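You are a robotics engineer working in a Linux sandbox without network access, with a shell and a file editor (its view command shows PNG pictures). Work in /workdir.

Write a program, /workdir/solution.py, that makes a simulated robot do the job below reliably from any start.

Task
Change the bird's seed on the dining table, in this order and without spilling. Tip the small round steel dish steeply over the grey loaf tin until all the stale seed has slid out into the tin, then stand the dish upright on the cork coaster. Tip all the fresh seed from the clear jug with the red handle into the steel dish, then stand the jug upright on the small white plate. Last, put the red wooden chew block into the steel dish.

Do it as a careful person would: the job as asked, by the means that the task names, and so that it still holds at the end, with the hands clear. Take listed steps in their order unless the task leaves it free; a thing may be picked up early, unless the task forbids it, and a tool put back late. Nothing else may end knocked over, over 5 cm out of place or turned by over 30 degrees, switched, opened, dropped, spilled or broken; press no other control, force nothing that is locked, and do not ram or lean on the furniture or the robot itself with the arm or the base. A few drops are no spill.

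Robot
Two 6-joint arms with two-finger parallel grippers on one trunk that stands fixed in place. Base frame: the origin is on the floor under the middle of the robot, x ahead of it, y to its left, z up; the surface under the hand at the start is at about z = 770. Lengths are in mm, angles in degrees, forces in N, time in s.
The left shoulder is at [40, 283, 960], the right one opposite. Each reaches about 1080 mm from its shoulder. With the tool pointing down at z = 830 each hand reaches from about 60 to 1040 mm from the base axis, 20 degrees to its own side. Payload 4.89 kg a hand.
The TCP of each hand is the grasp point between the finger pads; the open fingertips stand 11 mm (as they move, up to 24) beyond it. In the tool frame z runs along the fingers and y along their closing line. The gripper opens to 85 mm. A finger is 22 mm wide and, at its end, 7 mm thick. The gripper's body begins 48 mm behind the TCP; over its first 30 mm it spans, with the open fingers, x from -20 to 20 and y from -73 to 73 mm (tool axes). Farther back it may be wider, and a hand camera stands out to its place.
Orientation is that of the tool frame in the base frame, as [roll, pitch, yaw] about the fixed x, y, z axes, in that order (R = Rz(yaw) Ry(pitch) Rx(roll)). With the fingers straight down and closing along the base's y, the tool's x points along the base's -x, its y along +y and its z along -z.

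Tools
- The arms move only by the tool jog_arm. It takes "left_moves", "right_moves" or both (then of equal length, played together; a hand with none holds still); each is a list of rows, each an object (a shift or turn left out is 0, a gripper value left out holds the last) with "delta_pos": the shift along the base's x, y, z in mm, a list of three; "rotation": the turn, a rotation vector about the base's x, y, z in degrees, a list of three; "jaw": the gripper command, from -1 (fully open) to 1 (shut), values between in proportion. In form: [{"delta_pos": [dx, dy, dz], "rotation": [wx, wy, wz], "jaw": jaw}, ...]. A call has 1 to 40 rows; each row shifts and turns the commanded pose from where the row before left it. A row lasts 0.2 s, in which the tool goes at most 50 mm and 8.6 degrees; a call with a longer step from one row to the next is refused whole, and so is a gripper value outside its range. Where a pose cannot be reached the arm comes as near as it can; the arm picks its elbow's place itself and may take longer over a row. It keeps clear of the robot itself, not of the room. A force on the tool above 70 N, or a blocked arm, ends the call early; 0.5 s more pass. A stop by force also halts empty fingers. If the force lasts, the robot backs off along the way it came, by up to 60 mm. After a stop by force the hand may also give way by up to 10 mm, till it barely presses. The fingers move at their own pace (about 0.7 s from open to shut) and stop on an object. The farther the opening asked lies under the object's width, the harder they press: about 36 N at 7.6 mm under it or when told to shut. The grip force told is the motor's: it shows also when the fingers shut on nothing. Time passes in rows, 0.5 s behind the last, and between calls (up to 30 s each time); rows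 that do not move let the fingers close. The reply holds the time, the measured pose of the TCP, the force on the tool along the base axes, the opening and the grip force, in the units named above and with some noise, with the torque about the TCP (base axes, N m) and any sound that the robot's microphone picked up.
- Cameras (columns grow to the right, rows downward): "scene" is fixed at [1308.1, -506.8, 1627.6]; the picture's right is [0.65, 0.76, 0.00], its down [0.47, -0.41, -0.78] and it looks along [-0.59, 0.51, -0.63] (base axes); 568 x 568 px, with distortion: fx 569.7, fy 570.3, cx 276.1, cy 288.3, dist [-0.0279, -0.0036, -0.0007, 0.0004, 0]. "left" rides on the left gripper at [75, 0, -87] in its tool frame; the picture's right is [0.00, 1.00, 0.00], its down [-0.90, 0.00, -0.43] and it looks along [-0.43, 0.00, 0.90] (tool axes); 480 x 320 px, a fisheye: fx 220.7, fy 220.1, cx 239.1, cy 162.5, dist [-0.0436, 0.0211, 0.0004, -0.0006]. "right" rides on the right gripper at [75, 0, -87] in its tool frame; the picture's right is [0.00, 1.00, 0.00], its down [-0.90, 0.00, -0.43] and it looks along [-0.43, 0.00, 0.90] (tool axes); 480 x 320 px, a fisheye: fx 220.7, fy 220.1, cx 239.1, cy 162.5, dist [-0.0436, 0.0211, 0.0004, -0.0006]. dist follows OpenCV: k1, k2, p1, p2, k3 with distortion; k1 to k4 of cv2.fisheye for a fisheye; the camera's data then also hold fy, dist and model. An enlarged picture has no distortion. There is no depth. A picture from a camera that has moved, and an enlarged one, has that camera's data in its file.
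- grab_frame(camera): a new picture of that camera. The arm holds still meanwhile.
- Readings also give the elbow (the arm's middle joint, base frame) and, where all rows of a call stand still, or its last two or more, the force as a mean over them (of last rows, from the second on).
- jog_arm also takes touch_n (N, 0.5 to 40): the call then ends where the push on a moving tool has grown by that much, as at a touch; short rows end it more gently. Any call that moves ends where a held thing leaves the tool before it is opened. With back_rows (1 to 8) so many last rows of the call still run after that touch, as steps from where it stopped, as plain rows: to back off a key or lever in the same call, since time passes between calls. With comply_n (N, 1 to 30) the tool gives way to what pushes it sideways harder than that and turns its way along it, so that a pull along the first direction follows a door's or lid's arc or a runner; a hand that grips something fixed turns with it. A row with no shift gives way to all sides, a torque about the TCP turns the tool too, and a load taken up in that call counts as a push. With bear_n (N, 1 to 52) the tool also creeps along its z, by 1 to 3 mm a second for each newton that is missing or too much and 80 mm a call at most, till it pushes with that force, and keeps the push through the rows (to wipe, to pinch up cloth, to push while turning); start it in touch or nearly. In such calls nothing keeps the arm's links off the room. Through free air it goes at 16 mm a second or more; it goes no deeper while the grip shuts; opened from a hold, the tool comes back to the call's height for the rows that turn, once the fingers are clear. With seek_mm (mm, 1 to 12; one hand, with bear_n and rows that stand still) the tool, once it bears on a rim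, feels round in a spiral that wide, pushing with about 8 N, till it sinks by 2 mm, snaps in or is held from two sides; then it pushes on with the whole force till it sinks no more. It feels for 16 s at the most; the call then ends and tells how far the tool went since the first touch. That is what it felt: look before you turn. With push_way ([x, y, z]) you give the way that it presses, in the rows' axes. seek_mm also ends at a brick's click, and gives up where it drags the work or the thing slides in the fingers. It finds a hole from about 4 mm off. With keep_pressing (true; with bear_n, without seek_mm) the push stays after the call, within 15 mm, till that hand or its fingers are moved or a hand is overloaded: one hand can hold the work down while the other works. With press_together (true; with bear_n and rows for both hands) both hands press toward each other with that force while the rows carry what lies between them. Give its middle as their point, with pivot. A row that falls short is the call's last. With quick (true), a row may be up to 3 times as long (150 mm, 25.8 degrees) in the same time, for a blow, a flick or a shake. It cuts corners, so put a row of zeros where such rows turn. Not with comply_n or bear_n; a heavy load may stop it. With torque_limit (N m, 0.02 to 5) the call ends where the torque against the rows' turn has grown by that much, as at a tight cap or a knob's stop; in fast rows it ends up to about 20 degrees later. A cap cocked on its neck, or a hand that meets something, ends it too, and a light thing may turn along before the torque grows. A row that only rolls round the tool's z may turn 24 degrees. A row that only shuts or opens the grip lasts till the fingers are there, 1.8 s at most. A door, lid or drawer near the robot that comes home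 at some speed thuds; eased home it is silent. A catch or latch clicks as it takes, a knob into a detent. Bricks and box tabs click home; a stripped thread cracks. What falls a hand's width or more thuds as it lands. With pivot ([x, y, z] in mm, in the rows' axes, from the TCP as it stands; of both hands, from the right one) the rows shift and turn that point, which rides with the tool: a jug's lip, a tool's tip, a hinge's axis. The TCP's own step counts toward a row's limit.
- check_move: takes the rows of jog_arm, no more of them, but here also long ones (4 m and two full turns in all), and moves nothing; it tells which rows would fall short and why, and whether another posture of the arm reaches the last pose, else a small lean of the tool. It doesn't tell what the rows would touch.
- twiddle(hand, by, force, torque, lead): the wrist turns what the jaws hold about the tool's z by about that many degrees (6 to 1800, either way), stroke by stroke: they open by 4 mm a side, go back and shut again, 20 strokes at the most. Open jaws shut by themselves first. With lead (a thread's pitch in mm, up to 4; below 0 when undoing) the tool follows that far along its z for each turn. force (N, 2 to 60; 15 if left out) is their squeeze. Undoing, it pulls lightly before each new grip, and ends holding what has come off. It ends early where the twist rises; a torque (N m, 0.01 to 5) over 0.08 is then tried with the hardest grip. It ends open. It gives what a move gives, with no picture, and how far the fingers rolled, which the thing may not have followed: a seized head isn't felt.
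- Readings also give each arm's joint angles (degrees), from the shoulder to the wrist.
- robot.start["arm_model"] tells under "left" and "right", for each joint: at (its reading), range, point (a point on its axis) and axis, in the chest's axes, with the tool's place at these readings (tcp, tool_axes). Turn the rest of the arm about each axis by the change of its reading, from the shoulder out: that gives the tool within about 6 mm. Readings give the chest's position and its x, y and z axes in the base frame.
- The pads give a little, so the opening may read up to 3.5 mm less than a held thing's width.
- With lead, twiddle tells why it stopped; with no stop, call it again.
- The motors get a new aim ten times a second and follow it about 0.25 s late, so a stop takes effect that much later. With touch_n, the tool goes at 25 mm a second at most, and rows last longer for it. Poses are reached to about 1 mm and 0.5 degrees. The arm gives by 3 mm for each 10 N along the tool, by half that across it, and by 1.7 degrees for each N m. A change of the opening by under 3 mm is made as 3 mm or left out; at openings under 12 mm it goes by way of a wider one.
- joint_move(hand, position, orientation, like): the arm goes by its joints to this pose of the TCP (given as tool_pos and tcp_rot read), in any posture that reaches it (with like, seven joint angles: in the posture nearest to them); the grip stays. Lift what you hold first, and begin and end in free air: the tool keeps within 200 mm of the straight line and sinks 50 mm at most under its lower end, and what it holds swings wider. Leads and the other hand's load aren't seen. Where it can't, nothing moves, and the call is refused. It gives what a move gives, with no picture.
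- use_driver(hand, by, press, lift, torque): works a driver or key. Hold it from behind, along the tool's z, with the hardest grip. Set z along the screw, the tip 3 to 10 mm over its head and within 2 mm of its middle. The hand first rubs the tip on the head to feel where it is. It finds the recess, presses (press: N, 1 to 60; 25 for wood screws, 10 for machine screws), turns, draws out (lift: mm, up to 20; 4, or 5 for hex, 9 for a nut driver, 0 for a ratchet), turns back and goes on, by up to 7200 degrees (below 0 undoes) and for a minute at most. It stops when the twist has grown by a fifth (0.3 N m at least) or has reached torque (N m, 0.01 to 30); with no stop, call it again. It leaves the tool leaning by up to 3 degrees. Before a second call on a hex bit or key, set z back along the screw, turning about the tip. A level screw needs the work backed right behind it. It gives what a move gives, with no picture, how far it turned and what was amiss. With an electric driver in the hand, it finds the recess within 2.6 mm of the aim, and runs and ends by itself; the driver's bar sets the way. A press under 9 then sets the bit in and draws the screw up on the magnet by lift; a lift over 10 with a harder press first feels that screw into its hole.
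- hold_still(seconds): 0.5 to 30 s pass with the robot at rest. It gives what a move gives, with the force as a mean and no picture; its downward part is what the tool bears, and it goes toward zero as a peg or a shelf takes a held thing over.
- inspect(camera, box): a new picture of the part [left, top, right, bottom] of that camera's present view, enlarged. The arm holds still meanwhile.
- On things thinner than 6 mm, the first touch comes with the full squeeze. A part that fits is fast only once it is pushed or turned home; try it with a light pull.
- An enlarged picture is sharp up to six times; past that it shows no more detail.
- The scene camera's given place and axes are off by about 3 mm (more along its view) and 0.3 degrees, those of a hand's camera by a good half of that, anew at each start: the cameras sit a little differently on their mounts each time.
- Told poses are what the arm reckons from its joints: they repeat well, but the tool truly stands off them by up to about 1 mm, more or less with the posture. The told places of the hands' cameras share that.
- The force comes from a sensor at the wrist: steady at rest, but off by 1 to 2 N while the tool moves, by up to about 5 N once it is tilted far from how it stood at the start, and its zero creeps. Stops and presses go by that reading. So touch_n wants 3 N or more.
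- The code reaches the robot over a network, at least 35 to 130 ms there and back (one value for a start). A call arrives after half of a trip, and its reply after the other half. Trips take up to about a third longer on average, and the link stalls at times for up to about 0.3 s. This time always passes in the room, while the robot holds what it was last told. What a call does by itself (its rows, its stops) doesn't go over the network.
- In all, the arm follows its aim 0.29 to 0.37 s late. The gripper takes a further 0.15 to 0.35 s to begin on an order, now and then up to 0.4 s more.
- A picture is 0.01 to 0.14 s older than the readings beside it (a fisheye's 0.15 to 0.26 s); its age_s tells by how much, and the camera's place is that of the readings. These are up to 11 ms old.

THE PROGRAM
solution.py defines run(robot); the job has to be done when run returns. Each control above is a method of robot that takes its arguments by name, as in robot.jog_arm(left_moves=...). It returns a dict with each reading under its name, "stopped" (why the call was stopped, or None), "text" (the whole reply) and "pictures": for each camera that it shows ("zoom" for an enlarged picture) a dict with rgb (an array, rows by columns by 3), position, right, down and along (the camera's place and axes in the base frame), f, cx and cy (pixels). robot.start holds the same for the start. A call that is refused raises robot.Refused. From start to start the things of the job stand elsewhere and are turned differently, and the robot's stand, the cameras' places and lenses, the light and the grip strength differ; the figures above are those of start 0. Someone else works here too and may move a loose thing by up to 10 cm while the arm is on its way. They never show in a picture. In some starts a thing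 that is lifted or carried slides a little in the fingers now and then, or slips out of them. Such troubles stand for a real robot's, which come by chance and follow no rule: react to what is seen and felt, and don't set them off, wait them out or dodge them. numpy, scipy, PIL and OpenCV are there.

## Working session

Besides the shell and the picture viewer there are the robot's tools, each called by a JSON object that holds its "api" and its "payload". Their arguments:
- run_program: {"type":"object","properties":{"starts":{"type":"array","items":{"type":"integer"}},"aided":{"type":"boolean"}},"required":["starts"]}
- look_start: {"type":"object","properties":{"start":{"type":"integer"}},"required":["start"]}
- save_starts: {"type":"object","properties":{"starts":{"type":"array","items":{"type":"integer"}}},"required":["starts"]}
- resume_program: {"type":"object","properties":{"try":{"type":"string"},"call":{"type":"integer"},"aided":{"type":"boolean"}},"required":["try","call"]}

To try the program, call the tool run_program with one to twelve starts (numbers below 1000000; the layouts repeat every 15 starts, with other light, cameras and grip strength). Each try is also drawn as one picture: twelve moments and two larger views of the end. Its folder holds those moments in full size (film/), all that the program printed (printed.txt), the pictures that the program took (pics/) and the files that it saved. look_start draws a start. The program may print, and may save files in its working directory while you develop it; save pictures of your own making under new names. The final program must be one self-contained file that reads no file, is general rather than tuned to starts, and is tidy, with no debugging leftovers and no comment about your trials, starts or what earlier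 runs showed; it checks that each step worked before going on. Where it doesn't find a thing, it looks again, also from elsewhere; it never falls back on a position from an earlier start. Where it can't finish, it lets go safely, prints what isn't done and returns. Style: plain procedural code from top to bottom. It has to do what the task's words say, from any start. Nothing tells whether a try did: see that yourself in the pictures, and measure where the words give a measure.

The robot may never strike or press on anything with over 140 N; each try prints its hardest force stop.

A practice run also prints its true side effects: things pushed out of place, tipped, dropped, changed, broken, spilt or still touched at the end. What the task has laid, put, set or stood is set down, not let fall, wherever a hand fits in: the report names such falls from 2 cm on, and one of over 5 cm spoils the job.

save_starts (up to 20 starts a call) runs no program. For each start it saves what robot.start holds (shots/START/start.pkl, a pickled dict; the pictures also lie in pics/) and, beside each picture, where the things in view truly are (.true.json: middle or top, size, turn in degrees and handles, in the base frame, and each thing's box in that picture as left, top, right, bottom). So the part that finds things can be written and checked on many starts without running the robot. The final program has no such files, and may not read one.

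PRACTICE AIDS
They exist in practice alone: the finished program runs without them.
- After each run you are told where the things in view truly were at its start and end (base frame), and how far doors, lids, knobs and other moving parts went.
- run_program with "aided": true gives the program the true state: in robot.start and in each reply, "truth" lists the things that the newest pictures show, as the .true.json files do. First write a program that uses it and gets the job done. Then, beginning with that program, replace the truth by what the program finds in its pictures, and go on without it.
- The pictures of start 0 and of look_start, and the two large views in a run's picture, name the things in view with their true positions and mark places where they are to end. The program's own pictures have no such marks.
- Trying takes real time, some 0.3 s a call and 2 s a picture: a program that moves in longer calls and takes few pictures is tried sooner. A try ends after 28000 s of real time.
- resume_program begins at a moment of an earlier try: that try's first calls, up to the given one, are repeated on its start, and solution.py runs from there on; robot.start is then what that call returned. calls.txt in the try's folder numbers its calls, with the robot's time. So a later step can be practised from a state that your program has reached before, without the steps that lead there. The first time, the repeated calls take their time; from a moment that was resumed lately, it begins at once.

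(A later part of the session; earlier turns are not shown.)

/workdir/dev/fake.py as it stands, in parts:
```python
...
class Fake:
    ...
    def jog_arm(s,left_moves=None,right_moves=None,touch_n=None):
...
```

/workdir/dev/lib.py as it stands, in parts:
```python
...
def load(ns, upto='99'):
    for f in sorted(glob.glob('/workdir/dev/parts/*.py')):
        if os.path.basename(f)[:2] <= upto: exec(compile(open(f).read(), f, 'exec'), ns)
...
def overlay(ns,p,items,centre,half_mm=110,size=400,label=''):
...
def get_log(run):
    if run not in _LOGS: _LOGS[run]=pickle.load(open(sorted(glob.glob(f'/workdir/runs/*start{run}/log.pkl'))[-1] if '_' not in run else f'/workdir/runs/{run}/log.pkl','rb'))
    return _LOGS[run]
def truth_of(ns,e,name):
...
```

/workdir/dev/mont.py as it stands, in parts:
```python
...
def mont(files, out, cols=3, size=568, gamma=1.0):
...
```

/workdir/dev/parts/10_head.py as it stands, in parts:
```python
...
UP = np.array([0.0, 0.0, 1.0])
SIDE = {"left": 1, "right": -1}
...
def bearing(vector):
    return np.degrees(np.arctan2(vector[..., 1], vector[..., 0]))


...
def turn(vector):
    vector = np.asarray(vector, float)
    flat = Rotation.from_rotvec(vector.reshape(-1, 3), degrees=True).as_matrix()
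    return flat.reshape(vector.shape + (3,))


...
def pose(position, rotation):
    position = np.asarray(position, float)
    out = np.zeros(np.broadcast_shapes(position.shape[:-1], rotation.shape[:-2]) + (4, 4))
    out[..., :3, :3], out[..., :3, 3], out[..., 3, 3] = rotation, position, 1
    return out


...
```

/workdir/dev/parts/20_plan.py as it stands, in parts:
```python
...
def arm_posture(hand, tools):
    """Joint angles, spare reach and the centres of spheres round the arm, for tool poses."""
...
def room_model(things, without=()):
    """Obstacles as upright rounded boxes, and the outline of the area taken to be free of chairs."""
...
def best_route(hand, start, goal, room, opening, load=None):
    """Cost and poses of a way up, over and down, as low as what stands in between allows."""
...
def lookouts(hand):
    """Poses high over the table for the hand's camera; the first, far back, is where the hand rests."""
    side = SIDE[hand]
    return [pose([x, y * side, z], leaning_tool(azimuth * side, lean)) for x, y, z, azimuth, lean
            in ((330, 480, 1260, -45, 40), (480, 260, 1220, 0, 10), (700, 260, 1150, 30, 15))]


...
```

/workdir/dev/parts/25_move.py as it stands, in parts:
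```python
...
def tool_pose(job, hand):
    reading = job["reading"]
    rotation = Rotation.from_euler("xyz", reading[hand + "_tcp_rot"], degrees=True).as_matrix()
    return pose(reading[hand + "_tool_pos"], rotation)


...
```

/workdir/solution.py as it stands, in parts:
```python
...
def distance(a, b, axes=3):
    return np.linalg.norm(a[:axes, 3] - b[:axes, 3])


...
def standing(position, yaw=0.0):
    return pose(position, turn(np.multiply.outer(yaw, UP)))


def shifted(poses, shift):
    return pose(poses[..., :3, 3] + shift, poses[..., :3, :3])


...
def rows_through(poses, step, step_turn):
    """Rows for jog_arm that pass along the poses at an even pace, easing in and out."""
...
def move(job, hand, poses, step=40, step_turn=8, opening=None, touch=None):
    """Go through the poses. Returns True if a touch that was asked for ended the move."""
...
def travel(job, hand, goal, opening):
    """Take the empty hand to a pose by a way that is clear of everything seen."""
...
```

```bash
cd /workdir && cat dev/parts/50_task.py dev/logger.py; cat dev/lib.py; cat dev/fake.py
```

```text
# ---------------------------------------------------------------- handling

def view_poses(job, hand, hover, opening):
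    """Over the hover pose, and then leaning less so that the camera looks down, as the arm allows."""
    lean = np.degrees(np.arccos(np.clip(-hover[2, 2], -1, 1)))
    for less, rise in itertools.product((lean - 15, lean - 25, lean - 35, lean - 45), (40, 10)):
        high = shifted(hover, rise * UP)
        view = high @ pose([0, 0, 0], turn([0, max(less, 0), 0]))
        if path_cost(hand, np.array([[view, high]]), room_model(job["things"]), opening)[0] < 2:
            return high, view
    return hover, hover


def still_there(job, name, where):
    """The pose of a thing as seen now, unless it has been moved away."""
    seen = min(like_poses(name, locate(job, name)), key=lambda like: abs(turn_between(like, where)[2]))
    if distance(seen, where) > 20 or abs(turn_between(seen, where)[2]) > 15:
        raise Trouble(f"the {name} is no longer where it was")
    return seen


def feel_hold(job):
    """Raise unless the thing is still between the fingers."""
    hand, name, _ = job["held"]
    wait(job, 0.5)
    least, most = FINGERS[name]["widths"]
    if not least <= job["reading"][hand + "_grip_width"] <= most:
        job["held"] = None
        set_fingers(job, hand, FINGERS[name]["go"])
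        raise Trouble(f"the fingers do not hold the {name}")


def check_hold(job):
    """The grip as it is now, after any slide of the thing in the fingers."""
    feel_hold(job)
    hand, name, grip = job["held"]
    if name in POURS:
        job["held"] = (hand, name, grip_as_seen(job, hand, name, grip))
    return job["held"][2]


def pick_up(job, hand, name, grip, where):
    opening = FINGERS[name]["come"]
    high, view = view_poses(job, hand, shifted(where @ grip, HOVER * UP), opening)
    travel(job, hand, high, opening)
    move(job, hand, view)
    where = still_there(job, name, where)
    move(job, hand, [high, shifted(where @ grip, 40 * UP)], step=20)
    where = still_there(job, name, where)
    if move(job, hand, [shifted(where @ grip, 36 * UP), where @ grip], touch=5):
        raise Trouble(f"the fingers met something on the way down to the {name}")
    still_there(job, name, where)
    set_fingers(job, hand, 0)
    job["held"], job["errors"][name] = (hand, name, grip), np.inf
    feel_hold(job)
    move(job, hand, shifted(where @ grip, LIFT * UP), step=8)


def carry_to(job, target, options_for):
    """Carry the held thing to the best of the options, which are made anew if the target has moved."""
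    for _ in range(4):
        grip = check_hold(job)
        hand, name, _ = job["held"]
        before = job["things"].get(target)
        options = options_for(hand, name, grip, job["things"])
        _, route, option = with_route(hand, name, grip, job["things"], tool_pose(job, hand), options)
        if option is None:
            raise Trouble(f"no clear way to carry the {name}")
        move(job, hand, route, step=20, step_turn=5)
        check_hold(job)
        if target is None or distance(locate(job, target), before) < 15:
            return option
    raise Trouble(f"the {target} does not stay in its place")


def pour_out(job):
    hand, name, _ = job["held"]
    pour = POURS[name]
    settings = carry_to(job, pour["into"], pour_options)[2]
    grip = job["held"][2]
    try:
        for first, last, pace in ((pour["start"], pour["runs"], 2.5), (pour["runs"], pour["end"], 1)):
            path = tipped(name, job["things"], np.linspace(first, last, 9), *settings) @ grip
            move(job, hand, path, step=6, step_turn=pace)
            grip = check_hold(job)
        sway = 4 * heading(settings[1])
        move(job, hand, [shifted(path[-1], side * sway) for side in (1, -1) * 4 + (0,)], step=8)
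        wait(job, 1)
        feel_hold(job)
        job["emptied"].add(name)
    finally:
        tilt = tilt_of(tool_pose(job, hand) @ np.linalg.inv(grip))
        move(job, hand, tipped(name, job["things"], np.linspace(tilt, pour["start"], 9), *settings) @ grip,
             step=20, step_turn=4)


def set_down(job, stop=None):
    """Stand the held thing on its seat, or at one of the given poses on the table, and let go."""
    hand, name, _ = job["held"]
    seat = SEATS[name][0] if stop is None else None
    place = carry_to(job, seat, lambda hand, name, grip, things: place_options(
        hand, name, grip, things, final_places(name, things) if seat else stop))[2]
    if seat:
        place = pose(final_places(name, job["things"])[0, :3, 3], place[:3, :3])
    tool = place @ job["held"][2]
    move(job, hand, [shifted(tool, HOVER * UP), shifted(tool, 30 * UP)], step=12)
    touched = move(job, hand, shifted(tool, -20 * UP), step=3, touch=4)
    if not touched or distance(tool_pose(job, hand), tool) > 16:
        move(job, hand, shifted(tool, HOVER * UP), step=12)
        raise Trouble(f"the {name} did not come to stand where it should")
    opening, hover = FINGERS[name]["go"], shifted(tool_pose(job, hand), HOVER * UP)
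    set_fingers(job, hand, opening)
    job["held"], job["things"][name] = None, place
    move(job, hand, hover, step=10)
    high, view = view_poses(job, hand, hover, opening)
    move(job, hand, [high, view], step=20)
    locate(job, name)
    if name in job["emptied"] and name not in job["checked"]:
        job["checked"].add(name)
        if seed_left(job, hand, name):
            job["emptied"].remove(name)
    move(job, hand, high)


def clear_hands(job):
    """Put down whatever is held, then take both hands up and out of the way."""
    if job["held"]:
        try:
            set_down(job, free_places(job["held"][1], job["things"]))
        except Trouble as trouble:
            print("trouble:", trouble)
    for hand in SIDE:
        here = tool_pose(job, hand)
        if job["held"] and job["held"][0] == hand:
            set_fingers(job, hand, FINGERS[job["held"][1]]["go"])
            job["held"] = None
        lifts = [shifted(here, rise * UP) for rise in (HOVER, 45, 20)]
        lifts = [lift for lift in lifts if arm_posture(hand, lift)[1] > 8]
        if lifts and here[2, 3] < TABLE + 180:
            move(job, hand, lifts[0], step=15)
        travel(job, hand, lookouts(hand)[0], 85)


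# ---------------------------------------------------------------- the job

def open_steps(job):
    """What is still to do, in order, as (thing, whether it must be poured out first, words)."""
    steps = []
    for name, (seat, _, slack) in SEATS.items():
        pour = name in POURS and name not in job["emptied"]
        if pour:
            steps.append((name, True, f"tip the {name} out into the {POURS[name]['into']}"))
        things = job["things"]
        if pour or name not in things or seat not in things or distance(things[name], things[seat], 2) > slack:
            steps.append((name, False, f"put the {name} {'into' if seat == 'dish' else 'on'} the {seat}"))
    return steps


def run(robot):
    job = dict(robot=robot, reading=robot.start, things={}, errors={}, held=None, emptied=set(), checked=set())
    job["first"] = {hand: tool_pose(job, hand) for hand in SIDE}
    for attempts_left in range(ATTEMPTS, -1, -1):
        try:
            clear_hands(job)
            survey(job)
            if not open_steps(job):
                print("done")
                return
            if attempts_left:
                name, pour, words = open_steps(job)[0]
                print("next:", words)
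                hand, grip, where, pour, stop = plan_carry(name, job["things"], pour)
                pick_up(job, hand, name, grip, where)
                if pour:
                    pour_out(job)
                set_down(job, None if stop is None else stop[None])
        except (Trouble, robot.Refused) as trouble:
            print("trouble:", trouble)
    print("not done:", "; ".join(words for _, _, words in open_steps(job)) or "the last look at the table")

# ---- practice logging
import pickle, time as _time
_L=dict(log=[],truth=[],t=0)
class _Proxy:
    def __init__(s,r): s._r=r; s.start=r.start; s.Refused=r.Refused
    def __getattr__(s,k):
        f=getattr(s._r,k)
        def g(**a):
            out=f(**a)
            if k in('grab_frame','inspect'): _L['truth']+=[t for t in out.get('truth',[]) if not any(t['centre']==u['centre'] for u in _L['truth'])]
            if k=='jog_arm' and out['stopped'] and 'as was asked' in out['stopped']: _L['touch']=out
            return out
        return g
_NAMES={'bird seed cup':'dish','loaf tin':'tin','cork coaster':'coaster','measuring jug':'jug','side plate':'plate'}
def _true(name,near):
    c=[t for t in _L['truth'] if _NAMES.get(t['name'],'block')==name.split()[-1]]
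    if not c: return None,None
    t=min(c,key=lambda t:np.linalg.norm(np.array(t['centre'])-near[:3,3]))
    p=np.array(t['centre'],float); p[2]=t['foot_top_z'][0]; p+=heading(np.float64(t['yaw']))*{'dish':-2,'jug':-21}.get(name,0)
    return standing(p,float(t['yaw'])),t
_look,_find,_gas,_run,_plan=look,find,grip_as_seen,run,plan_carry
def look(job,cameras=("scene","left","right"),spot=None,span=0):
    import sys
    job.setdefault('dbg',[]); _L['truth']=[]; _L['job']=job
    pics=_look(job,cameras,spot,span); f=sys._getframe(1)
    _L['log'].append(dict(tag=f.f_code.co_name,name=f.f_locals.get('name'),caller=f.f_back.f_code.co_name,
        pics={('scene' if p['error'][0]==2 else min(SIDE,key=lambda h:np.linalg.norm(tool_pose(job,h)[:3,3]-p['position']))):{k:v for k,v in p.items() if k not in('maps','clear')} for p in pics},
        truth=_L['truth'],things=dict(job['things']),errors=dict(job['errors']),held=job['held'],reading={k:v for k,v in job['reading'].items() if k not in('pictures','text','truth')}))
    return pics
def find(job,name,pictures,low,high):
    ok=_find(job,name,pictures,low,high); fits=job['dbg'][-1]; sc,W=max(fits,key=lambda f:f[0])
    T,t=_true(name,W); e=_L['log'][-1]; alt=max([f[0] for f in fits if distance(f[1],W)>25],default=0)
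    kept=job['things'].get(name,W); err=distance(kept,T,2) if T is not None else -1
    if e['tag']=='locate' or not ok or err>9 or sc<0.5 or alt>0.6*sc:
        sym=SHAPES[name]['symmetry']; dy=(turn_between(T,kept)[2]+sym/2)%sym-sym/2 if sym and T is not None else 0
        print(f"   {len(_L['log'])-1} t{job['reading']['time_s']:.0f} {e['tag']} {name} sc {sc:.2f} alt {alt:.2f} err {err:.1f} (new {distance(W,T,2) if T is not None else -1:.1f}) yaw {dy:.0f} s {job['errors'].get(name,0):.1f}"+(f" TILT {t['tilt']}" if t and t['tilt']>4 else ''))
    return ok
def grip_as_seen(job,hand,name,grip):
    new=_gas(job,hand,name,grip); V=tool_pose(job,hand)@np.linalg.inv(new); T,t=_true(name,V); sl,s1,s0=job['dbg'][-1]
    c=placed(V,np.array([[21 if name=='jug' else 0,0,SHAPES[name]['height']/2]]))[0]
    print(f"   {len(_L['log'])-1} t{job['reading']['time_s']:.0f} held {name} {sl} {s0:.2f}>{s1:.2f} w {job['reading'][hand+'_grip_width']}", *(('off',np.round(np.array(t['centre'])-c),'tilt',t['tilt'],round(tilt_of(V))) if t else ()))
    return new
def plan_carry(name,things,pour):
    t0=_time.process_time(); r=_plan(name,things,pour)
    print(f"   plan {r[0]} grip {np.round(r[1][:3,3])} lean {np.degrees(np.arccos(-r[1][2,2])):.0f} pour {r[3]} stop {None if r[4] is None else np.round(r[4][:2,3])} cpu {_time.process_time()-t0:.0f}")
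    return r
def run(robot):
    try: _run(_Proxy(robot))
    finally: pickle.dump(_L['log'],open('log.pkl','wb'))
import glob, json, pickle, time, sys, os
def load(ns, upto='99'):
    for f in sorted(glob.glob('/workdir/dev/parts/*.py')):
        if os.path.basename(f)[:2] <= upto: exec(compile(open(f).read(), f, 'exec'), ns)
def true_things(ns, lst):
    np=ns['np']; out={}
    names={'bird seed cup':'dish','loaf tin':'tin','cork coaster':'coaster','measuring jug':'jug','side plate':'plate'}
    for t in lst:
        n=names.get(t['name']) or ('blue block' if 'red block' in out else 'red block')
        c=np.array(t['centre'],float); c[2]=t['foot_top_z'][0]
        c+=ns['heading'](np.float64(t['yaw']))*{'dish':-2,'jug':-21}.get(n,0)
        out[n]=ns['standing'](c,float(t['yaw']))
    return out
def layout(ns, s):
    lst=[]
    for st in (s,s+15):
        for c in ('scene','left','right'):
            f=f'/workdir/shots/{st}/pics/000_{c}.true.json'
            if os.path.exists(f):
                for t in json.load(open(f))['things']:
                    if not any(u['centre']==t['centre'] for u in lst): lst.append(t)
    return true_things(ns,lst)
def overlay(ns,p,items,centre,half_mm=110,size=400,label=''):
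    np=ns['np']; cv2=ns['cv2']
    u,v=ns['project'](p,np.asarray(centre,float)); half=min(half_mm*p['f']/np.linalg.norm(centre-p['position']),170); k=size/2/half
    M=np.array([[k,0,size/2-k*u],[0,k,size/2-k*v]],float)
    im=cv2.warpAffine(p['rgb'][:,:,::-1].copy(),M,(size,size),flags=cv2.INTER_CUBIC); im=(255*(im/255.)**0.75).astype(np.uint8)
    if 'clear' in p:
        m=cv2.warpAffine(p['clear'],M,(size,size)); im[...,0]=np.where(m<.5,np.minimum(im[...,0].astype(int)+70,255),im[...,0])
    for n,T,col in items:
        eye=ns['placed'](np.linalg.inv(T),p['position'][None])
        P=np.vstack([ns['edges_of'](n,eye,48)[0][0],ns['spots_of'](n)[:None if n=='jug' else 0]])
        a,b=ns['project'](p,ns['placed'](T,P))
        for x,y in zip(a,b): cv2.circle(im,(int((k*(x-u)+size/2)*8),int((k*(y-v)+size/2)*8)),9,col,-1,cv2.LINE_AA,3)
    cv2.putText(im,label,(4,14),0,0.45,(0,255,255),1)
    return im
def log_truth(ns,e):
    """true poses from a log entry, matched to the names by the program's own belief"""
    np=ns['np']; out={}
    names={'bird seed cup':'dish','loaf tin':'tin','cork coaster':'coaster','measuring jug':'jug','side plate':'plate'}
    blocks=[t for t in e['truth'] if 'block' in t['name']]
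    for t in e['truth']:
        n=names.get(t['name'])
        if n is None:
            if t not in blocks: continue
            n='red block' if t is blocks[0] else 'blue block'
            if 'blue block' in e['things']: n='blue block' if np.linalg.norm(e['things']['blue block'][:2,3]-t['centre'][:2])<25 else 'red block'
        if t['tilt']>12 and 'block' not in n: continue
        c=np.array(t['centre'],float); c[2]=t['foot_top_z'][0]
        c+=ns['heading'](np.float64(t['yaw']))*{'dish':-2,'jug':-21}.get(n,0)
        out[n]=ns['standing'](c,float(t['yaw']))
    return out
_LOGS={}
def get_log(run):
    if run not in _LOGS: _LOGS[run]=pickle.load(open(sorted(glob.glob(f'/workdir/runs/*start{run}/log.pkl'))[-1] if '_' not in run else f'/workdir/runs/{run}/log.pkl','rb'))
    return _LOGS[run]
def truth_of(ns,e,name):
    np=ns['np']; names={'bird seed cup':'dish','loaf tin':'tin','cork coaster':'coaster','measuring jug':'jug','side plate':'plate'}
    c=[t for t in e['truth'] if names.get(t['name'],'block')==name.split()[-1]]
    if 'block' in name:
        blue=[t for t in c if np.linalg.norm(np.array(t['centre'][:2])-min([(721,226),(350,720),(686,262),(757,262)],key=lambda b:np.linalg.norm(np.array(t['centre'][:2])-b)))<3]
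        if name=='blue block': c=blue
        else:
            c=[t for t in c if not any(t is b for b in blue)]
            if len(c)>1 and name in e['things']: c=[min(c,key=lambda t:np.linalg.norm(np.array(t['centre'])-e['things'][name][:3,3]))]
    if not c: return None
    t=c[0]; p=np.array(t['centre'],float); p[2]=t['foot_top_z'][0] if 'block' not in name else p[2]-15
    p+=ns['heading'](np.float64(t['yaw']))*{'dish':-2,'jug':-21}.get(name,0)
    return ns['standing'](p,float(t['yaw']))
def replay(ns,e):
    job=dict(reading=e['reading'],things=dict(e['things']),errors=dict(e['errors']),held=e['held'],dbg=[])
    return job,[ns['prepared'](job,p) for c,p in e['pics'].items()]
import sys; sys.path.insert(0,'dev')
from lib import *
load(globals(),'99')
import pickle, io, contextlib
class Fake:
    class Refused(Exception): pass
    def __init__(s,st):
        s.start=pickle.load(open(f'/workdir/shots/{st}/start.pkl','rb')); s.T={h:tool_pose({'reading':s.start},h) for h in SIDE}; s.w={h:85. for h in SIDE}; s.t=0; s.hs=[]
    def rd(s,stopped=None):
        r={'stopped':stopped,'time_s':s.t}
        for h in SIDE:
            r[h+'_tool_pos']=s.T[h][:3,3].copy(); r[h+'_tcp_rot']=Rotation.from_matrix(s.T[h][:3,:3]).as_euler('xyz',degrees=True); r[h+'_grip_width']=s.w[h]
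        return r
    def hold_still(s,seconds): s.t+=seconds; return s.rd()
    def jog_arm(s,left_moves=None,right_moves=None,touch_n=None):
        h='left' if left_moves else 'right'; rows=left_moves or right_moves; assert len(rows)<=40
        job=getattr(s,'job',{'held':None})
        for r in rows:
            d=np.array(r.get('delta_pos',[0,0,0.])); w=np.array(r.get('rotation',[0,0,0.])); assert np.linalg.norm(d)<=50 and np.linalg.norm(w)<=8.6
            s.T[h]=pose(s.T[h][:3,3]+d,turn(w)@s.T[h][:3,:3]); s.t+=0.2
            if 'jaw' in r: s.w[h]=(1-r['jaw'])*42.5 or (30 if s.last=='red block' else 9)
            j,reach,_,_=arm_posture(h,s.T[h]); s.minreach=min(s.minreach,reach)
            if job['held']: s.hs.append((job['held'][1],(s.T[h]@np.linalg.inv(job['held'][2]))))
            if touch_n and job['held']:
                _,n,G=job['held']; V=s.T[h]@np.linalg.inv(G); floor=TABLE
                seat,rise,_=SEATS[n]
                if distance(V,s.true[seat],2)<40: floor=s.true[seat][2,3]+rise
                if V[2,3]<=floor: s.true[n]=V; return s.rd('as was asked')
        s.t+=.5
        return s.rd()
def survey(job):
    job['robot'].job=job; job['things'].update(job['robot'].true)
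def locate(job,name):
    R=job['robot']; R.last=name
    if R.move and R.move[0]==name:
        R.true[name]=R.move[1]; R.move=None
    job['things'][name]=R.true[name]; return R.true[name]
def grip_as_seen(job,hand,name,grip): return grip
def seed_left(job,hand,name): return False
def on_table(s,p,r):
    x,y=p[:2]
    if s==2: return x>290+r and y>60+r
    return (x-y)/2**.5>(250+115)/2**.5*0+255+r*0.8 and (x+y)/2**.5>95+r*0.8 and (x+y)/2**.5<1130-r
def trial(s,rng=None,which=None):
    R=Fake(s); R.true=layout(globals(),s); R.move=None; R.minreach=999; tag=''
    if 'blue block' not in R.true: pass
    if which:
        for k in range(200):
            T=R.true[which]; d=heading(rng.uniform(0,360))*rng.uniform(50,100); N=standing(T[:3,3]+d,bearing(T[:3,0])+rng.uniform(-20,20))
            sh=SHAPES[which]; pts=ring(sh['radius'],0,12)[:,None]+np.array([[a*sh['core'][0],b*sh['core'][1],0] for a in(-1,0,1) for b in(-1,1)]); pts=pts.reshape(-1,3)
            if which=='jug': pts=np.vstack([pts,[84,0,0]])
            if clearance(placed(N,pts),room_model(R.true,[which])['boxes'][1:]).min()>20 and min(np.linalg.norm(N[:2,3]-(60,420*q)) for q in(-1,1))<1030: break
        R.move=(which,N); tag=f'{which} {np.round(d[:2])}'
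    out=io.StringIO(); t0=time.time()
    with contextlib.redirect_stdout(out): run(R)
    L=out.getvalue().splitlines()
    print(s,tag,L[-1],'|',sum('next' in l for l in L),'carries',sorted({l for l in L if 'trouble' in l}),f'robot {R.t:.0f}s cpu {time.time()-t0:.0f}s reach {R.minreach:.0f}',flush=True)
if __name__=='__main__':
    exec(sys.argv[1])
```

```bash
cd /workdir && ls runs | tail -20; d=$(ls -d runs/011*51); ls $d; grep -n "" $d/printed.txt | cut -c1-170 | sed -n 1,90p; awk '{print}' $d/calls.txt | sed -n 1,5p
```

```text
002_start0
003_start0
004_start0
005_start0
006_start0
007_start17
007_start2
008_start17
008_start2
008_start32
009_start31
009_start41
009_start44
010_start31
010_start41
010_start44
011_start44
011_start47
011_start51
calls.txt
film
film.png
log.pkl
pics
printed.txt
solution.py
1:   0 t7 survey tin sc 0.42 alt 0.22 err 6.8 (new 6.8) yaw -1 s 3.1
2:   0 t7 survey dish sc 0.36 alt 0.06 err 5.2 (new 5.2) yaw 0 s 3.0
3:   0 t7 survey red block sc 0.27 alt 0.02 err 2.9 (new 2.9) yaw -7 s 3.1
4:   0 t7 survey blue block sc 0.02 alt 0.01 err 509.0 (new 509.0) yaw 23 s 0.0
5:next: tip the dish out into the tin
6:   plan left grip [40.  4. 50.] lean 53 pour True stop None cpu 6
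7:   1 t36 locate dish sc 0.80 alt -0.12 err 4.7 (new 4.7) yaw 0 s 1.6
8:   2 t40 locate dish sc 0.42 alt 0.03 err 13.2 (new 13.2) yaw 0 s 3.3
9:   3 t46 locate dish sc 0.25 alt -0.05 err 13.2 (new 4.9) yaw 0 s 3.3
10:trouble: the dish is not to be seen where it was
11:   4 t54 survey dish sc 0.44 alt -0.23 err 13.2 (new 3.6) yaw 0 s 3.3
12:   4 t54 survey red block sc 0.39 alt 0.00 err 2.5 (new 2.5) yaw -6 s 3.1
13:   4 t54 survey blue block sc 0.01 alt 0.01 err 507.5 (new 507.5) yaw 26 s 0.0
14:next: tip the dish out into the tin
15:   plan left grip [40.  4. 50.] lean 53 pour True stop None cpu 6
16:   5 t69 locate dish sc 0.71 alt -0.13 err 3.8 (new 3.8) yaw 0 s 1.6
17:   6 t74 locate dish sc 0.58 alt -0.11 err 3.6 (new 3.6) yaw 0 s 1.4
18:   7 t78 locate dish sc 0.27 alt -0.07 err 3.6 (new 4.7) yaw 0 s 1.4
19:   8 t85 held dish [ 0. -3. -2.] -0.02>0.07 w 9.3 off [-1. -1. -1.] tilt 1 3
20:   9 t94 held dish [ 0. -1. -2.] 0.22>0.30 w 9.3 off [ 0.  1. -3.] tilt 52 49
21:   10 t96 locate tin sc 0.48 alt -0.13 err 11.5 (new 11.5) yaw -1 s 1.7
22:   11 t102 held dish [0. 0. 0.] 0.24>0.24 w 9.3 off [ 1.  2. -3.] tilt 83 80
23:   12 t116 held dish [0. 0. 0.] 0.15>0.15 w 9.3 off [ 2.  3. -1.] tilt 133 130
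24:   13 t129 held dish [0. 0. 0.] 0.29>0.29 w 9.3 off [-0.  1. -3.] tilt 53 50
25:   14 t137 held dish [0. 0. 0.] 0.22>0.22 w 9.3 off [-0. -2. -3.] tilt 3 0
26:   15 t138 locate coaster sc 0.88 alt -0.17 err 3.6 (new 3.6) yaw 0 s 1.5
27:   16 t151 locate dish sc 0.65 alt -0.13 err 2.0 (new 2.0) yaw 0 s 1.6
28:   18 t163 survey tin sc 0.43 alt -0.16 err 11.5 (new 4.9) yaw -1 s 1.7
29:   18 t163 survey red block sc 0.43 alt 0.00 err 2.7 (new 2.7) yaw -4 s 3.1
30:   18 t163 survey blue block sc 0.02 alt 0.02 err 464.3 (new 464.3) yaw 28 s 0.0
31:next: tip the jug out into the dish
32:   plan left grip [ 76.   0. 100.] lean 60 pour True stop None cpu 2
33:   19 t175 locate jug sc 1.44 alt 0.25 err 3.5 (new 3.5) yaw -0 s 1.8
34:   20 t180 locate jug sc 1.17 alt 0.44 err 6.9 (new 6.9) yaw 4 s 1.6
35:   21 t185 locate jug sc 0.75 alt 0.00 err 6.9 (new 6.1) yaw 4 s 1.6
36:   22 t193 held jug [ 0. -2.  0.] -0.00>0.04 w 11.6 off [-5. -3. -2.] tilt 1 2
37:   23 t202 held jug [ 0. -1.  0.] 0.09>0.11 w 11.6 off [ 0. -4.  5.] tilt 77 74
38:   24 t203 locate dish sc 0.27 alt -0.11 err 13.9 (new 13.9) yaw 0 s 3.5
39:   25 t209 held jug [0. 0. 0.] 0.10>0.10 w 11.6 off [-0. -2.  6.] tilt 93 90
40:   26 t220 held jug [0. 0. 0.] 0.07>0.07 w 11.6 off [-2.  2.  5.] tilt 130 127
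41:   27 t231 held jug [0. 0. 0.] 0.11>0.11 w 11.6 off [-0. -3.  5.] tilt 78 75
42:   28 t241 held jug [0. 0. 0.] 0.06>0.06 w 11.6 off [-7.  0. -2.] tilt 3 0
43:   29 t242 locate plate sc 1.04 alt 0.00 err 0.5 (new 0.5) yaw 0 s 1.6
44:   30 t255 locate jug sc 0.98 alt 0.08 err 2.9 (new 2.9) yaw -0 s 1.8
45:trouble: the left hand fell short of its aim
46:trouble: the left hand fell short of its aim
47:trouble: the left hand fell short of its aim
48:   32 t272 survey coaster sc 0.29 alt 0.00 err 3.6 (new 0.7) yaw 0 s 1.5
49:   32 t272 survey jug sc 0.09 alt -0.17 err 2.9 (new 3.6) yaw -0 s 1.8
50:   32 t272 survey jug sc 0.09 alt -0.02 err 2.9 (new 3.6) yaw -0 s 1.8
51:   32 t272 survey tin sc 0.37 alt -0.18 err 11.5 (new 5.1) yaw -1 s 1.7
52:   32 t272 survey red block sc 0.43 alt -0.39 err 2.1 (new 2.1) yaw -4 s 3.1
53:   32 t272 survey blue block sc 0.02 alt 0.01 err 464.3 (new 464.3) yaw 28 s 0.0
54:   33 t288 survey blue block sc 0.71 alt 0.02 err 276.9 (new 276.9) yaw 2 s 2.5
55:next: put the red block into the dish
56:   plan left grip [ 0.  0. 29.] lean 20 pour False stop None cpu 1
57:   34 t302 locate red block sc 0.81 alt 0.00 err 1.5 (new 1.5) yaw 1 s 1.6
58:   35 t305 locate red block sc 0.57 alt -0.03 err 2.0 (new 2.0) yaw -1 s 1.4
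59:   36 t310 locate red block sc 0.33 alt 0.02 err 2.1 (new 2.1) yaw -1 s 1.3
60:   37 t324 locate dish sc 0.57 alt -0.09 err 2.3 (new 2.3) yaw 0 s 1.5
61:   38 t336 locate red block sc 0.21 alt -0.05 err 8.8 (new 0.7) yaw -0 s inf TILT 12
62:trouble: the red block is not to be seen where it was
63:   39 t344 survey jug sc 0.07 alt -0.16 err 2.9 (new 3.6) yaw -0 s 1.8
64:   39 t344 survey jug sc 0.07 alt -0.05 err 2.9 (new 3.6) yaw -0 s 1.8
65:   39 t344 survey tin sc 0.41 alt -0.19 err 11.5 (new 4.7) yaw -1 s 1.7
66:   39 t344 survey red block sc -0.03 alt 0.00 err 8.8 (new 6.7) yaw -0 s inf TILT 12
67:   39 t344 survey red block sc 0.02 alt 0.00 err 8.8 (new 479.7) yaw -0 s inf TILT 12
68:   39 t344 survey blue block sc 0.23 alt 0.00 err 224.0 (new 224.7) yaw 2 s 2.5 TILT 12
69:   39 t344 survey blue block sc 0.23 alt 0.02 err 224.0 (new 224.7) yaw 2 s 2.5 TILT 12
70:   40 t361 survey red block sc -0.00 alt -0.20 err 8.8 (new 4.0) yaw -0 s inf TILT 12
71:   40 t361 survey red block sc 0.03 alt 0.02 err 8.8 (new 410.6) yaw -0 s inf TILT 12
72:   40 t361 survey blue block sc 0.84 alt 0.00 err 224.4 (new 224.4) yaw 2 s 2.5 TILT 12
73:done
1 3.0 s jog_arm
2 5.9 s jog_arm
3 7.0 s hold_still
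4 7.1 s grab_frame
5 7.3 s grab_frame
```

```bash
cd /workdir && cat t20.py t22.py; cat dev/t20.py dev/t22.py 2>/dev/null
```

```text
import sys; sys.path.insert(0,'dev')
from lib import *
load(globals(),'40')
np.set_printoptions(precision=2,suppress=True,linewidth=200)
from multiprocessing import Pool
cv2.setNumThreads(1)
exec(sys.argv[2]) if len(sys.argv)>2 else 0
def one(a):
    run,i=a; e=get_log(run)[i]; job,pics=replay(globals(),e); out=[]
    for n in ([e['name']] if e['tag']=='locate' else SHAPES):
        T=truth_of(globals(),e,n)
        if T is None and n=='blue block':
            T=next((x['things'][n] for x in get_log(run)[::-1] if n in x['things']),None)
        if T is None: continue
        if n not in job['things']: find(job,n,pics,*SEARCHED)
        else: find_again(job,n,pics)
        fits=job['dbg'][-1]; good=[f for f in fits[:3] if distance(f[1],T,2)<20]+[(f[0]-.15,*f[1:]) for f in fits[3:] if distance(f[1],T,2)<20]
        sc,W,er=max(good,key=lambda f:f[0]) if good else (-1,T,0)
        alt=max([f[0] for f in fits if distance(f[1],T,2)>=20],default=0)
        sym=SHAPES[n]['symmetry']; dy=abs((turn_between(T,W)[2]+sym/2)%sym-sym/2) if sym else 0
        out.append((run,i,n,e['tag'],sc,alt,distance(W,T,2),er,dy,distance(job['things'].get(n,T),T,2)))
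    return out
items=[(r,i) for r in sys.argv[1].split(',') for i,e in enumerate(get_log(r)) if e['tag'] in('locate','survey') and not (r=='47' and 40<i<77)]
t0=time.time()
with Pool(2) as P: res=sum(P.map(one,items,1),[])
R={}
for r in res:
    R.setdefault((r[3],r[2]),[]).append(r[4:])
    if r[4]<0.35 or r[5]>0.6*r[4] or (r[6]>7 and r[6]>2.5*r[7]): print(*r[:4],'sc alt err sig yaw kept',np.array(r[4:]))
for k,l in sorted(R.items()):
    l=np.array(l); print(*k,len(l),'score',np.percentile(l[:,0],[0,10,50]),'alt',np.percentile(l[:,1],[90,100]),'err',np.percentile(l[:,2],[50,90,100]),'sig',np.median(l[:,3]).round(1),'yaw',np.percentile(l[:,4],[50,100]),'kept',np.percentile(l[:,5],[50,100]))
print(round(time.time()-t0),'s')
import sys; sys.path.insert(0,'dev')
from lib import *; from mont import mont
load(globals(),'40')
np.set_printoptions(precision=1,suppress=True,linewidth=200)
exec(sys.argv[2]) if len(sys.argv)>2 else 0
ims=[]
NM={'dish':'bird seed cup','jug':'measuring jug'}
for r in sys.argv[1].split(','):
  for i,e in enumerate(get_log(r)):
    if e['tag']=='locate' and e['held'] and e['held'][1] in NM:
        hand,n,G=e['held']; job=dict(reading=e['reading']); pics=[prepared(job,p) for p in e['pics'].values()]; tool=tool_pose(job,hand)
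        t=[t for t in e['truth'] if t['name']==NM[n]][0]; o=''
        for ang in (None,0,-7,7):
            V=tool@pose([0,0,0],turn([0,ang or 0,0]))@np.linalg.inv(G)
            sc,W,er=refine(pics,n,V,tool[:3,1]) if ang is not None else (0,V,0)
            c=placed(W,np.array([[21 if n=='jug' else 0,0,SHAPES[n]['height']/2]]))[0]
            rot=turn_between(tool@np.linalg.inv(G),W)@tool[:3,1]
            o+=f" | {sc:.2f} off {np.linalg.norm(t['centre']-c):.0f} rot {rot:.0f} tilt {tilt_of(W):.0f}"
            if ang==0 and len(ims)<24: ims+=[overlay(globals(),p,[(n,W,(0,0,255))],c,half_mm=95,size=330,label=f'{r}/{i}') for p in pics]
        print(r,i,n,'tilt',t['tilt'],o)
mont(ims,'pics/m.png',6,330)cat: t20.py: No such file or directory
cat: t22.py: No such file or directory
```

```bash
cd /workdir && d=runs/011_start51; awk '$2>=240 && $2<=290' $d/calls.txt | cut -c1-200; python3 - <<'E'
import sys; sys.path.insert(0,'dev')
from lib import *
load(globals(),'99')
np.set_printoptions(precision=1,suppress=True,linewidth=200)
L=get_log('51')
for i in (28,29,30,31,32):
    e=L[i]; r=e['reading']; T=tool_pose({'reading':r},'left'); j,reach,_,_=arm_posture('left',T)
    print(i,e['tag'],r['time_s'],T[:3,3],r['left_tcp_rot'],j,reach.round(),r['left_joint angles'], 'az',bearing(T[:3,2]).round(),'lean',np.degrees(np.arccos(-T[2,2])).round())
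print({k:v[:3,3] for k,v in L[30]['things'].items()})
E
```

```text
148 240.6 s hold_still
149 240.7 s grab_frame
150 241.8 s hold_still
151 241.9 s inspect
152 242.0 s grab_frame
153 242.2 s inspect
154 244.2 s jog_arm
155 247.3 s jog_arm
156 248.7 s jog_arm
157 251.3 s jog_arm
158 253.9 s jog_arm
159 255.0 s hold_still
160 255.1 s inspect
161 255.2 s grab_frame
162 255.4 s inspect
163 257.2 s hold_still
164 257.3 s inspect
165 259.5 s jog_arm
166 262.7 s jog_arm
167 263.8 s hold_still
168 265.2 s jog_arm
169 266.3 s hold_still
170 267.5 s jog_arm
171 268.6 s hold_still
172 270.6 s jog_arm
173 271.7 s hold_still
174 271.8 s grab_frame
175 271.9 s grab_frame
176 272.1 s grab_frame
177 284.4 s jog_arm
178 286.9 s jog_arm
179 288.0 s hold_still
180 288.1 s grab_frame
181 288.2 s grab_frame
182 288.3 s grab_frame
28 grip_as_seen 240.6 [323.9 -30.8 946. ] [-180.0, 57.1, 156.3] [ 19.5 138.1 209.7 117.7  19.8] 523.0 [57.2, 19.4, 0.0, 138.1, 209.6, 117.6, 19.8] az -24.0 lean 57.0
29 locate 241.8 [323.8 -30.8 946. ] [-180.0, 57.1, 156.3] [ 19.5 138.1 209.7 117.7  19.8] 523.0 [57.2, 19.4, 0.0, 138.1, 209.6, 117.6, 19.8] az -24.0 lean 57.0
30 locate 255.0 [326.4 -31.2 988.6] [179.8, 15.0, 155.8] [  1.8 116.6 132.1  96.1  22.6] 387.0 [47.5, 1.8, 0.0, 116.6, 132.2, 96.0, 22.6] az -23.0 lean 15.0
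31 seed_left 257.2 [326.4 -31.2 988.6] [179.8, 15.0, 155.8] [  1.8 116.6 132.1  96.1  22.6] 387.0 [47.5, 1.8, 0.0, 116.6, 132.2, 96.0, 22.6] az -23.0 lean 15.0
32 survey 271.7 [ 329.5  479.8 1260.3] [-179.8, 40.0, 135.0] [ -35.1   97.3   35.3   59.1 -134.4] 276.0 [-81.7, -35.1, 0.0, 97.3, 35.3, 59.1, -134.3] az -45.0 lean 40.0
{'plate': array([396. , -61.5, 770. ]), 'coaster': array([865. ,  69.5, 770. ]), 'jug': array([396. , -61.5, 776. ]), 'tin': array([876. , 387.5, 770. ]), 'dish': array([854.,  60., 777.]), 'red block': array([597.5, -22. , 770. ])}
```

View /workdir/runs/011_start51/film.png

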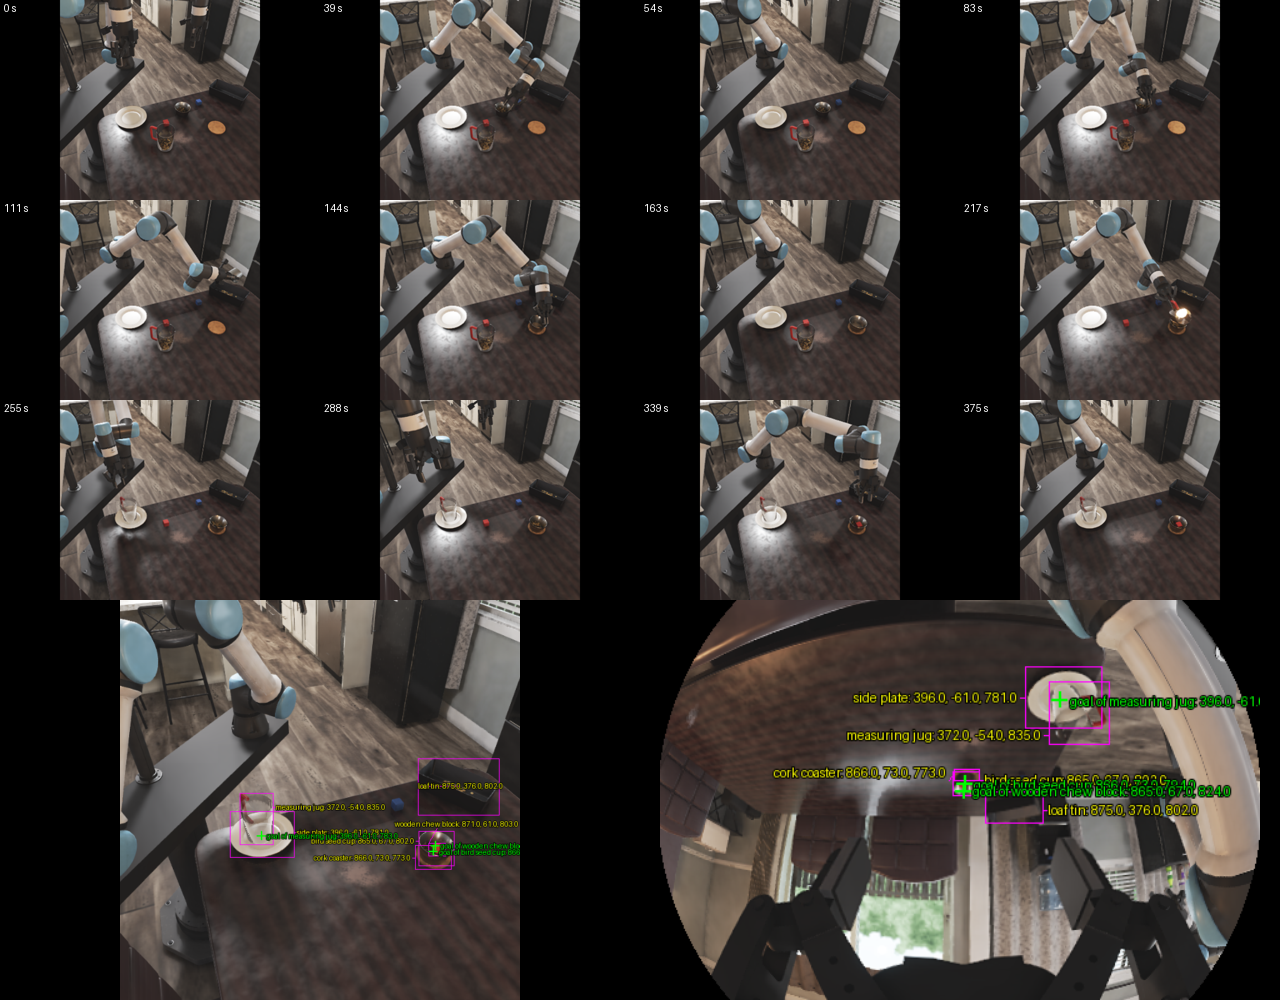

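```bash
cd /workdir && export OMP_NUM_THREADS=1 OPENBLAS_NUM_THREADS=1 && cat dev/mont.py mont.py 2>/dev/null; cat > t24.py <<'E'
import sys; sys.path.insert(0,'dev')
from lib import *; from mont import mont
load(globals(),'99')
np.set_printoptions(precision=1,suppress=True,linewidth=200)
L=get_log('51'); e=L[31]; T=tool_pose({'reading':e['reading']},'left'); H=T@pose([0,0,0],turn([0,-45,0]))
c,route=best_route('left',H,lookouts('left')[0],room_model(e['things']),85)
w=route[:,:3,3]-242*route[:,:3,2]; print(c,np.linalg.norm(w[:,:2]-(60,420),axis=1).round())
ims=[]
for r in ('44','47','51'):
    L=get_log(r)
    for i,e in enumerate(L):
        if e['tag']=='seed_left':
            n=e['name']; T=truth_of(globals(),e,n)
            if T is None: T=e['things'][n]
            for c,p in e['pics'].items(): ims.append(overlay(globals(),p,[],T[:3,3]+10*UP,half_mm=60,size=300,label=f'{r}/{i} {n} after'))
            first=[x for x in L if x['tag']=='locate' and x['name']==n][0]; T=truth_of(globals(),first,n)
            hand=min(SIDE,key=lambda h:np.linalg.norm(np.array(first['reading'][h+'_tool_pos'])-T[:3,3]))
            ims.append(overlay(globals(),first['pics'][hand],[],T[:3,3]+10*UP,half_mm=60,size=300,label=f'{r} {n} before'))
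mont(ims,'pics/m.png',4,300)
E
python3 t24.py
```

```text
import sys, numpy as np, cv2
def mont(files, out, cols=3, size=568, gamma=1.0):
    ims=[]
    for f in files:
        im=cv2.imread(f) if isinstance(f,str) else f
        s=size/max(im.shape[:2]); im=cv2.resize(im,None,fx=s,fy=s,interpolation=cv2.INTER_AREA if s<1 else cv2.INTER_CUBIC)
        if gamma!=1: im=(255*(im/255.)**gamma).astype(np.uint8)
        if isinstance(f,str): cv2.putText(im,f.split('/')[-1][:-4],(4,14),0,0.45,(0,255,255),1)
        ims.append(im)
    h=max(i.shape[0] for i in ims); w=max(i.shape[1] for i in ims)
    rows=(len(ims)+cols-1)//cols
    M=np.zeros((rows*h,cols*w,3),np.uint8)
    for k,i in enumerate(ims): M[k//cols*h:k//cols*h+i.shape[0],k%cols*w:k%cols*w+i.shape[1]]=i
    cv2.imwrite(out,M)
if __name__=='__main__':
    mont(sys.argv[5:],sys.argv[1],int(sys.argv[2]),int(sys.argv[3]),float(sys.argv[4]))
1.4667983151886572 [373. 373. 355. 338. 321. 305. 289. 274. 259. 244. 230. 217. 204. 194. 185. 180. 178. 181. 188. 199. 215. 233. 233.]
```

View /workdir/pics/m.png

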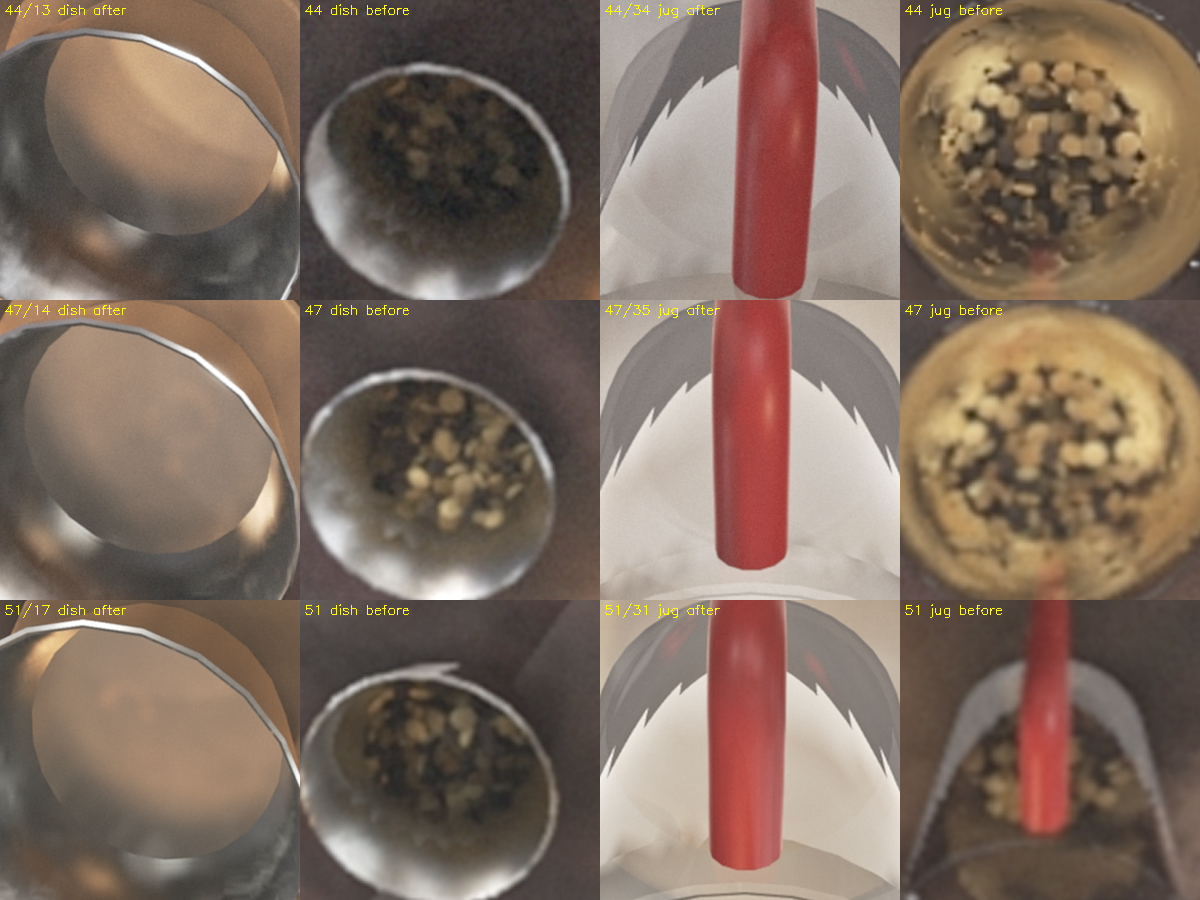

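```bash
cd /workdir && export OMP_NUM_THREADS=1 OPENBLAS_NUM_THREADS=1 && cp runs/011_start51/solution.py /tmp/s011.py && python3 - <<'E'
src=open('/tmp/s011.py').read()
src=src[:src.index('# ---- practice logging')]
src+='''
def run(robot):
    job=dict(robot=robot,reading=robot.start,things={'plate':standing([396,-61.5,770]),'coaster':standing([865,69.5,770]),'jug':standing([396,-61.5,776],156.),'tin':standing([876,387.5,770],30.),'dish':standing([854,60,777]),'red block':standing([597,-22,770])})
    travel(job,'right',lookouts('right')[0],85)
    V=pose([326.4,-31.2,988.6],Rotation.from_euler('xyz',[179.8,15,155.8],degrees=True).as_matrix())
    H=V@pose([0,0,0],turn([0,-45,0]))
    move(job,'left',[shifted(V,60*UP),V,H],opening=40)
    for k in range(4):
        c,route=best_route('left',tool_pose(job,'left'),lookouts('left')[0],room_model(job['things']),85)
        rows=rows_through(route,40,8); rows[0]['jaw']=-1
        w=route[:,:3,3]-242*route[:,:3,2]; print(len(rows),np.linalg.norm(w[:,:2]-(60,420),axis=1).round())
        print(robot.check_move(left_moves=rows)['text'][:600])
        job['reading']=r=robot.jog_arm(left_moves=rows); print(r['stopped'],r['text'][:900])
        if distance(tool_pose(job,'left'),route[-1])<4: break
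'''
open('solution.py','w').write(src)
E
```

```text
(no output)
```

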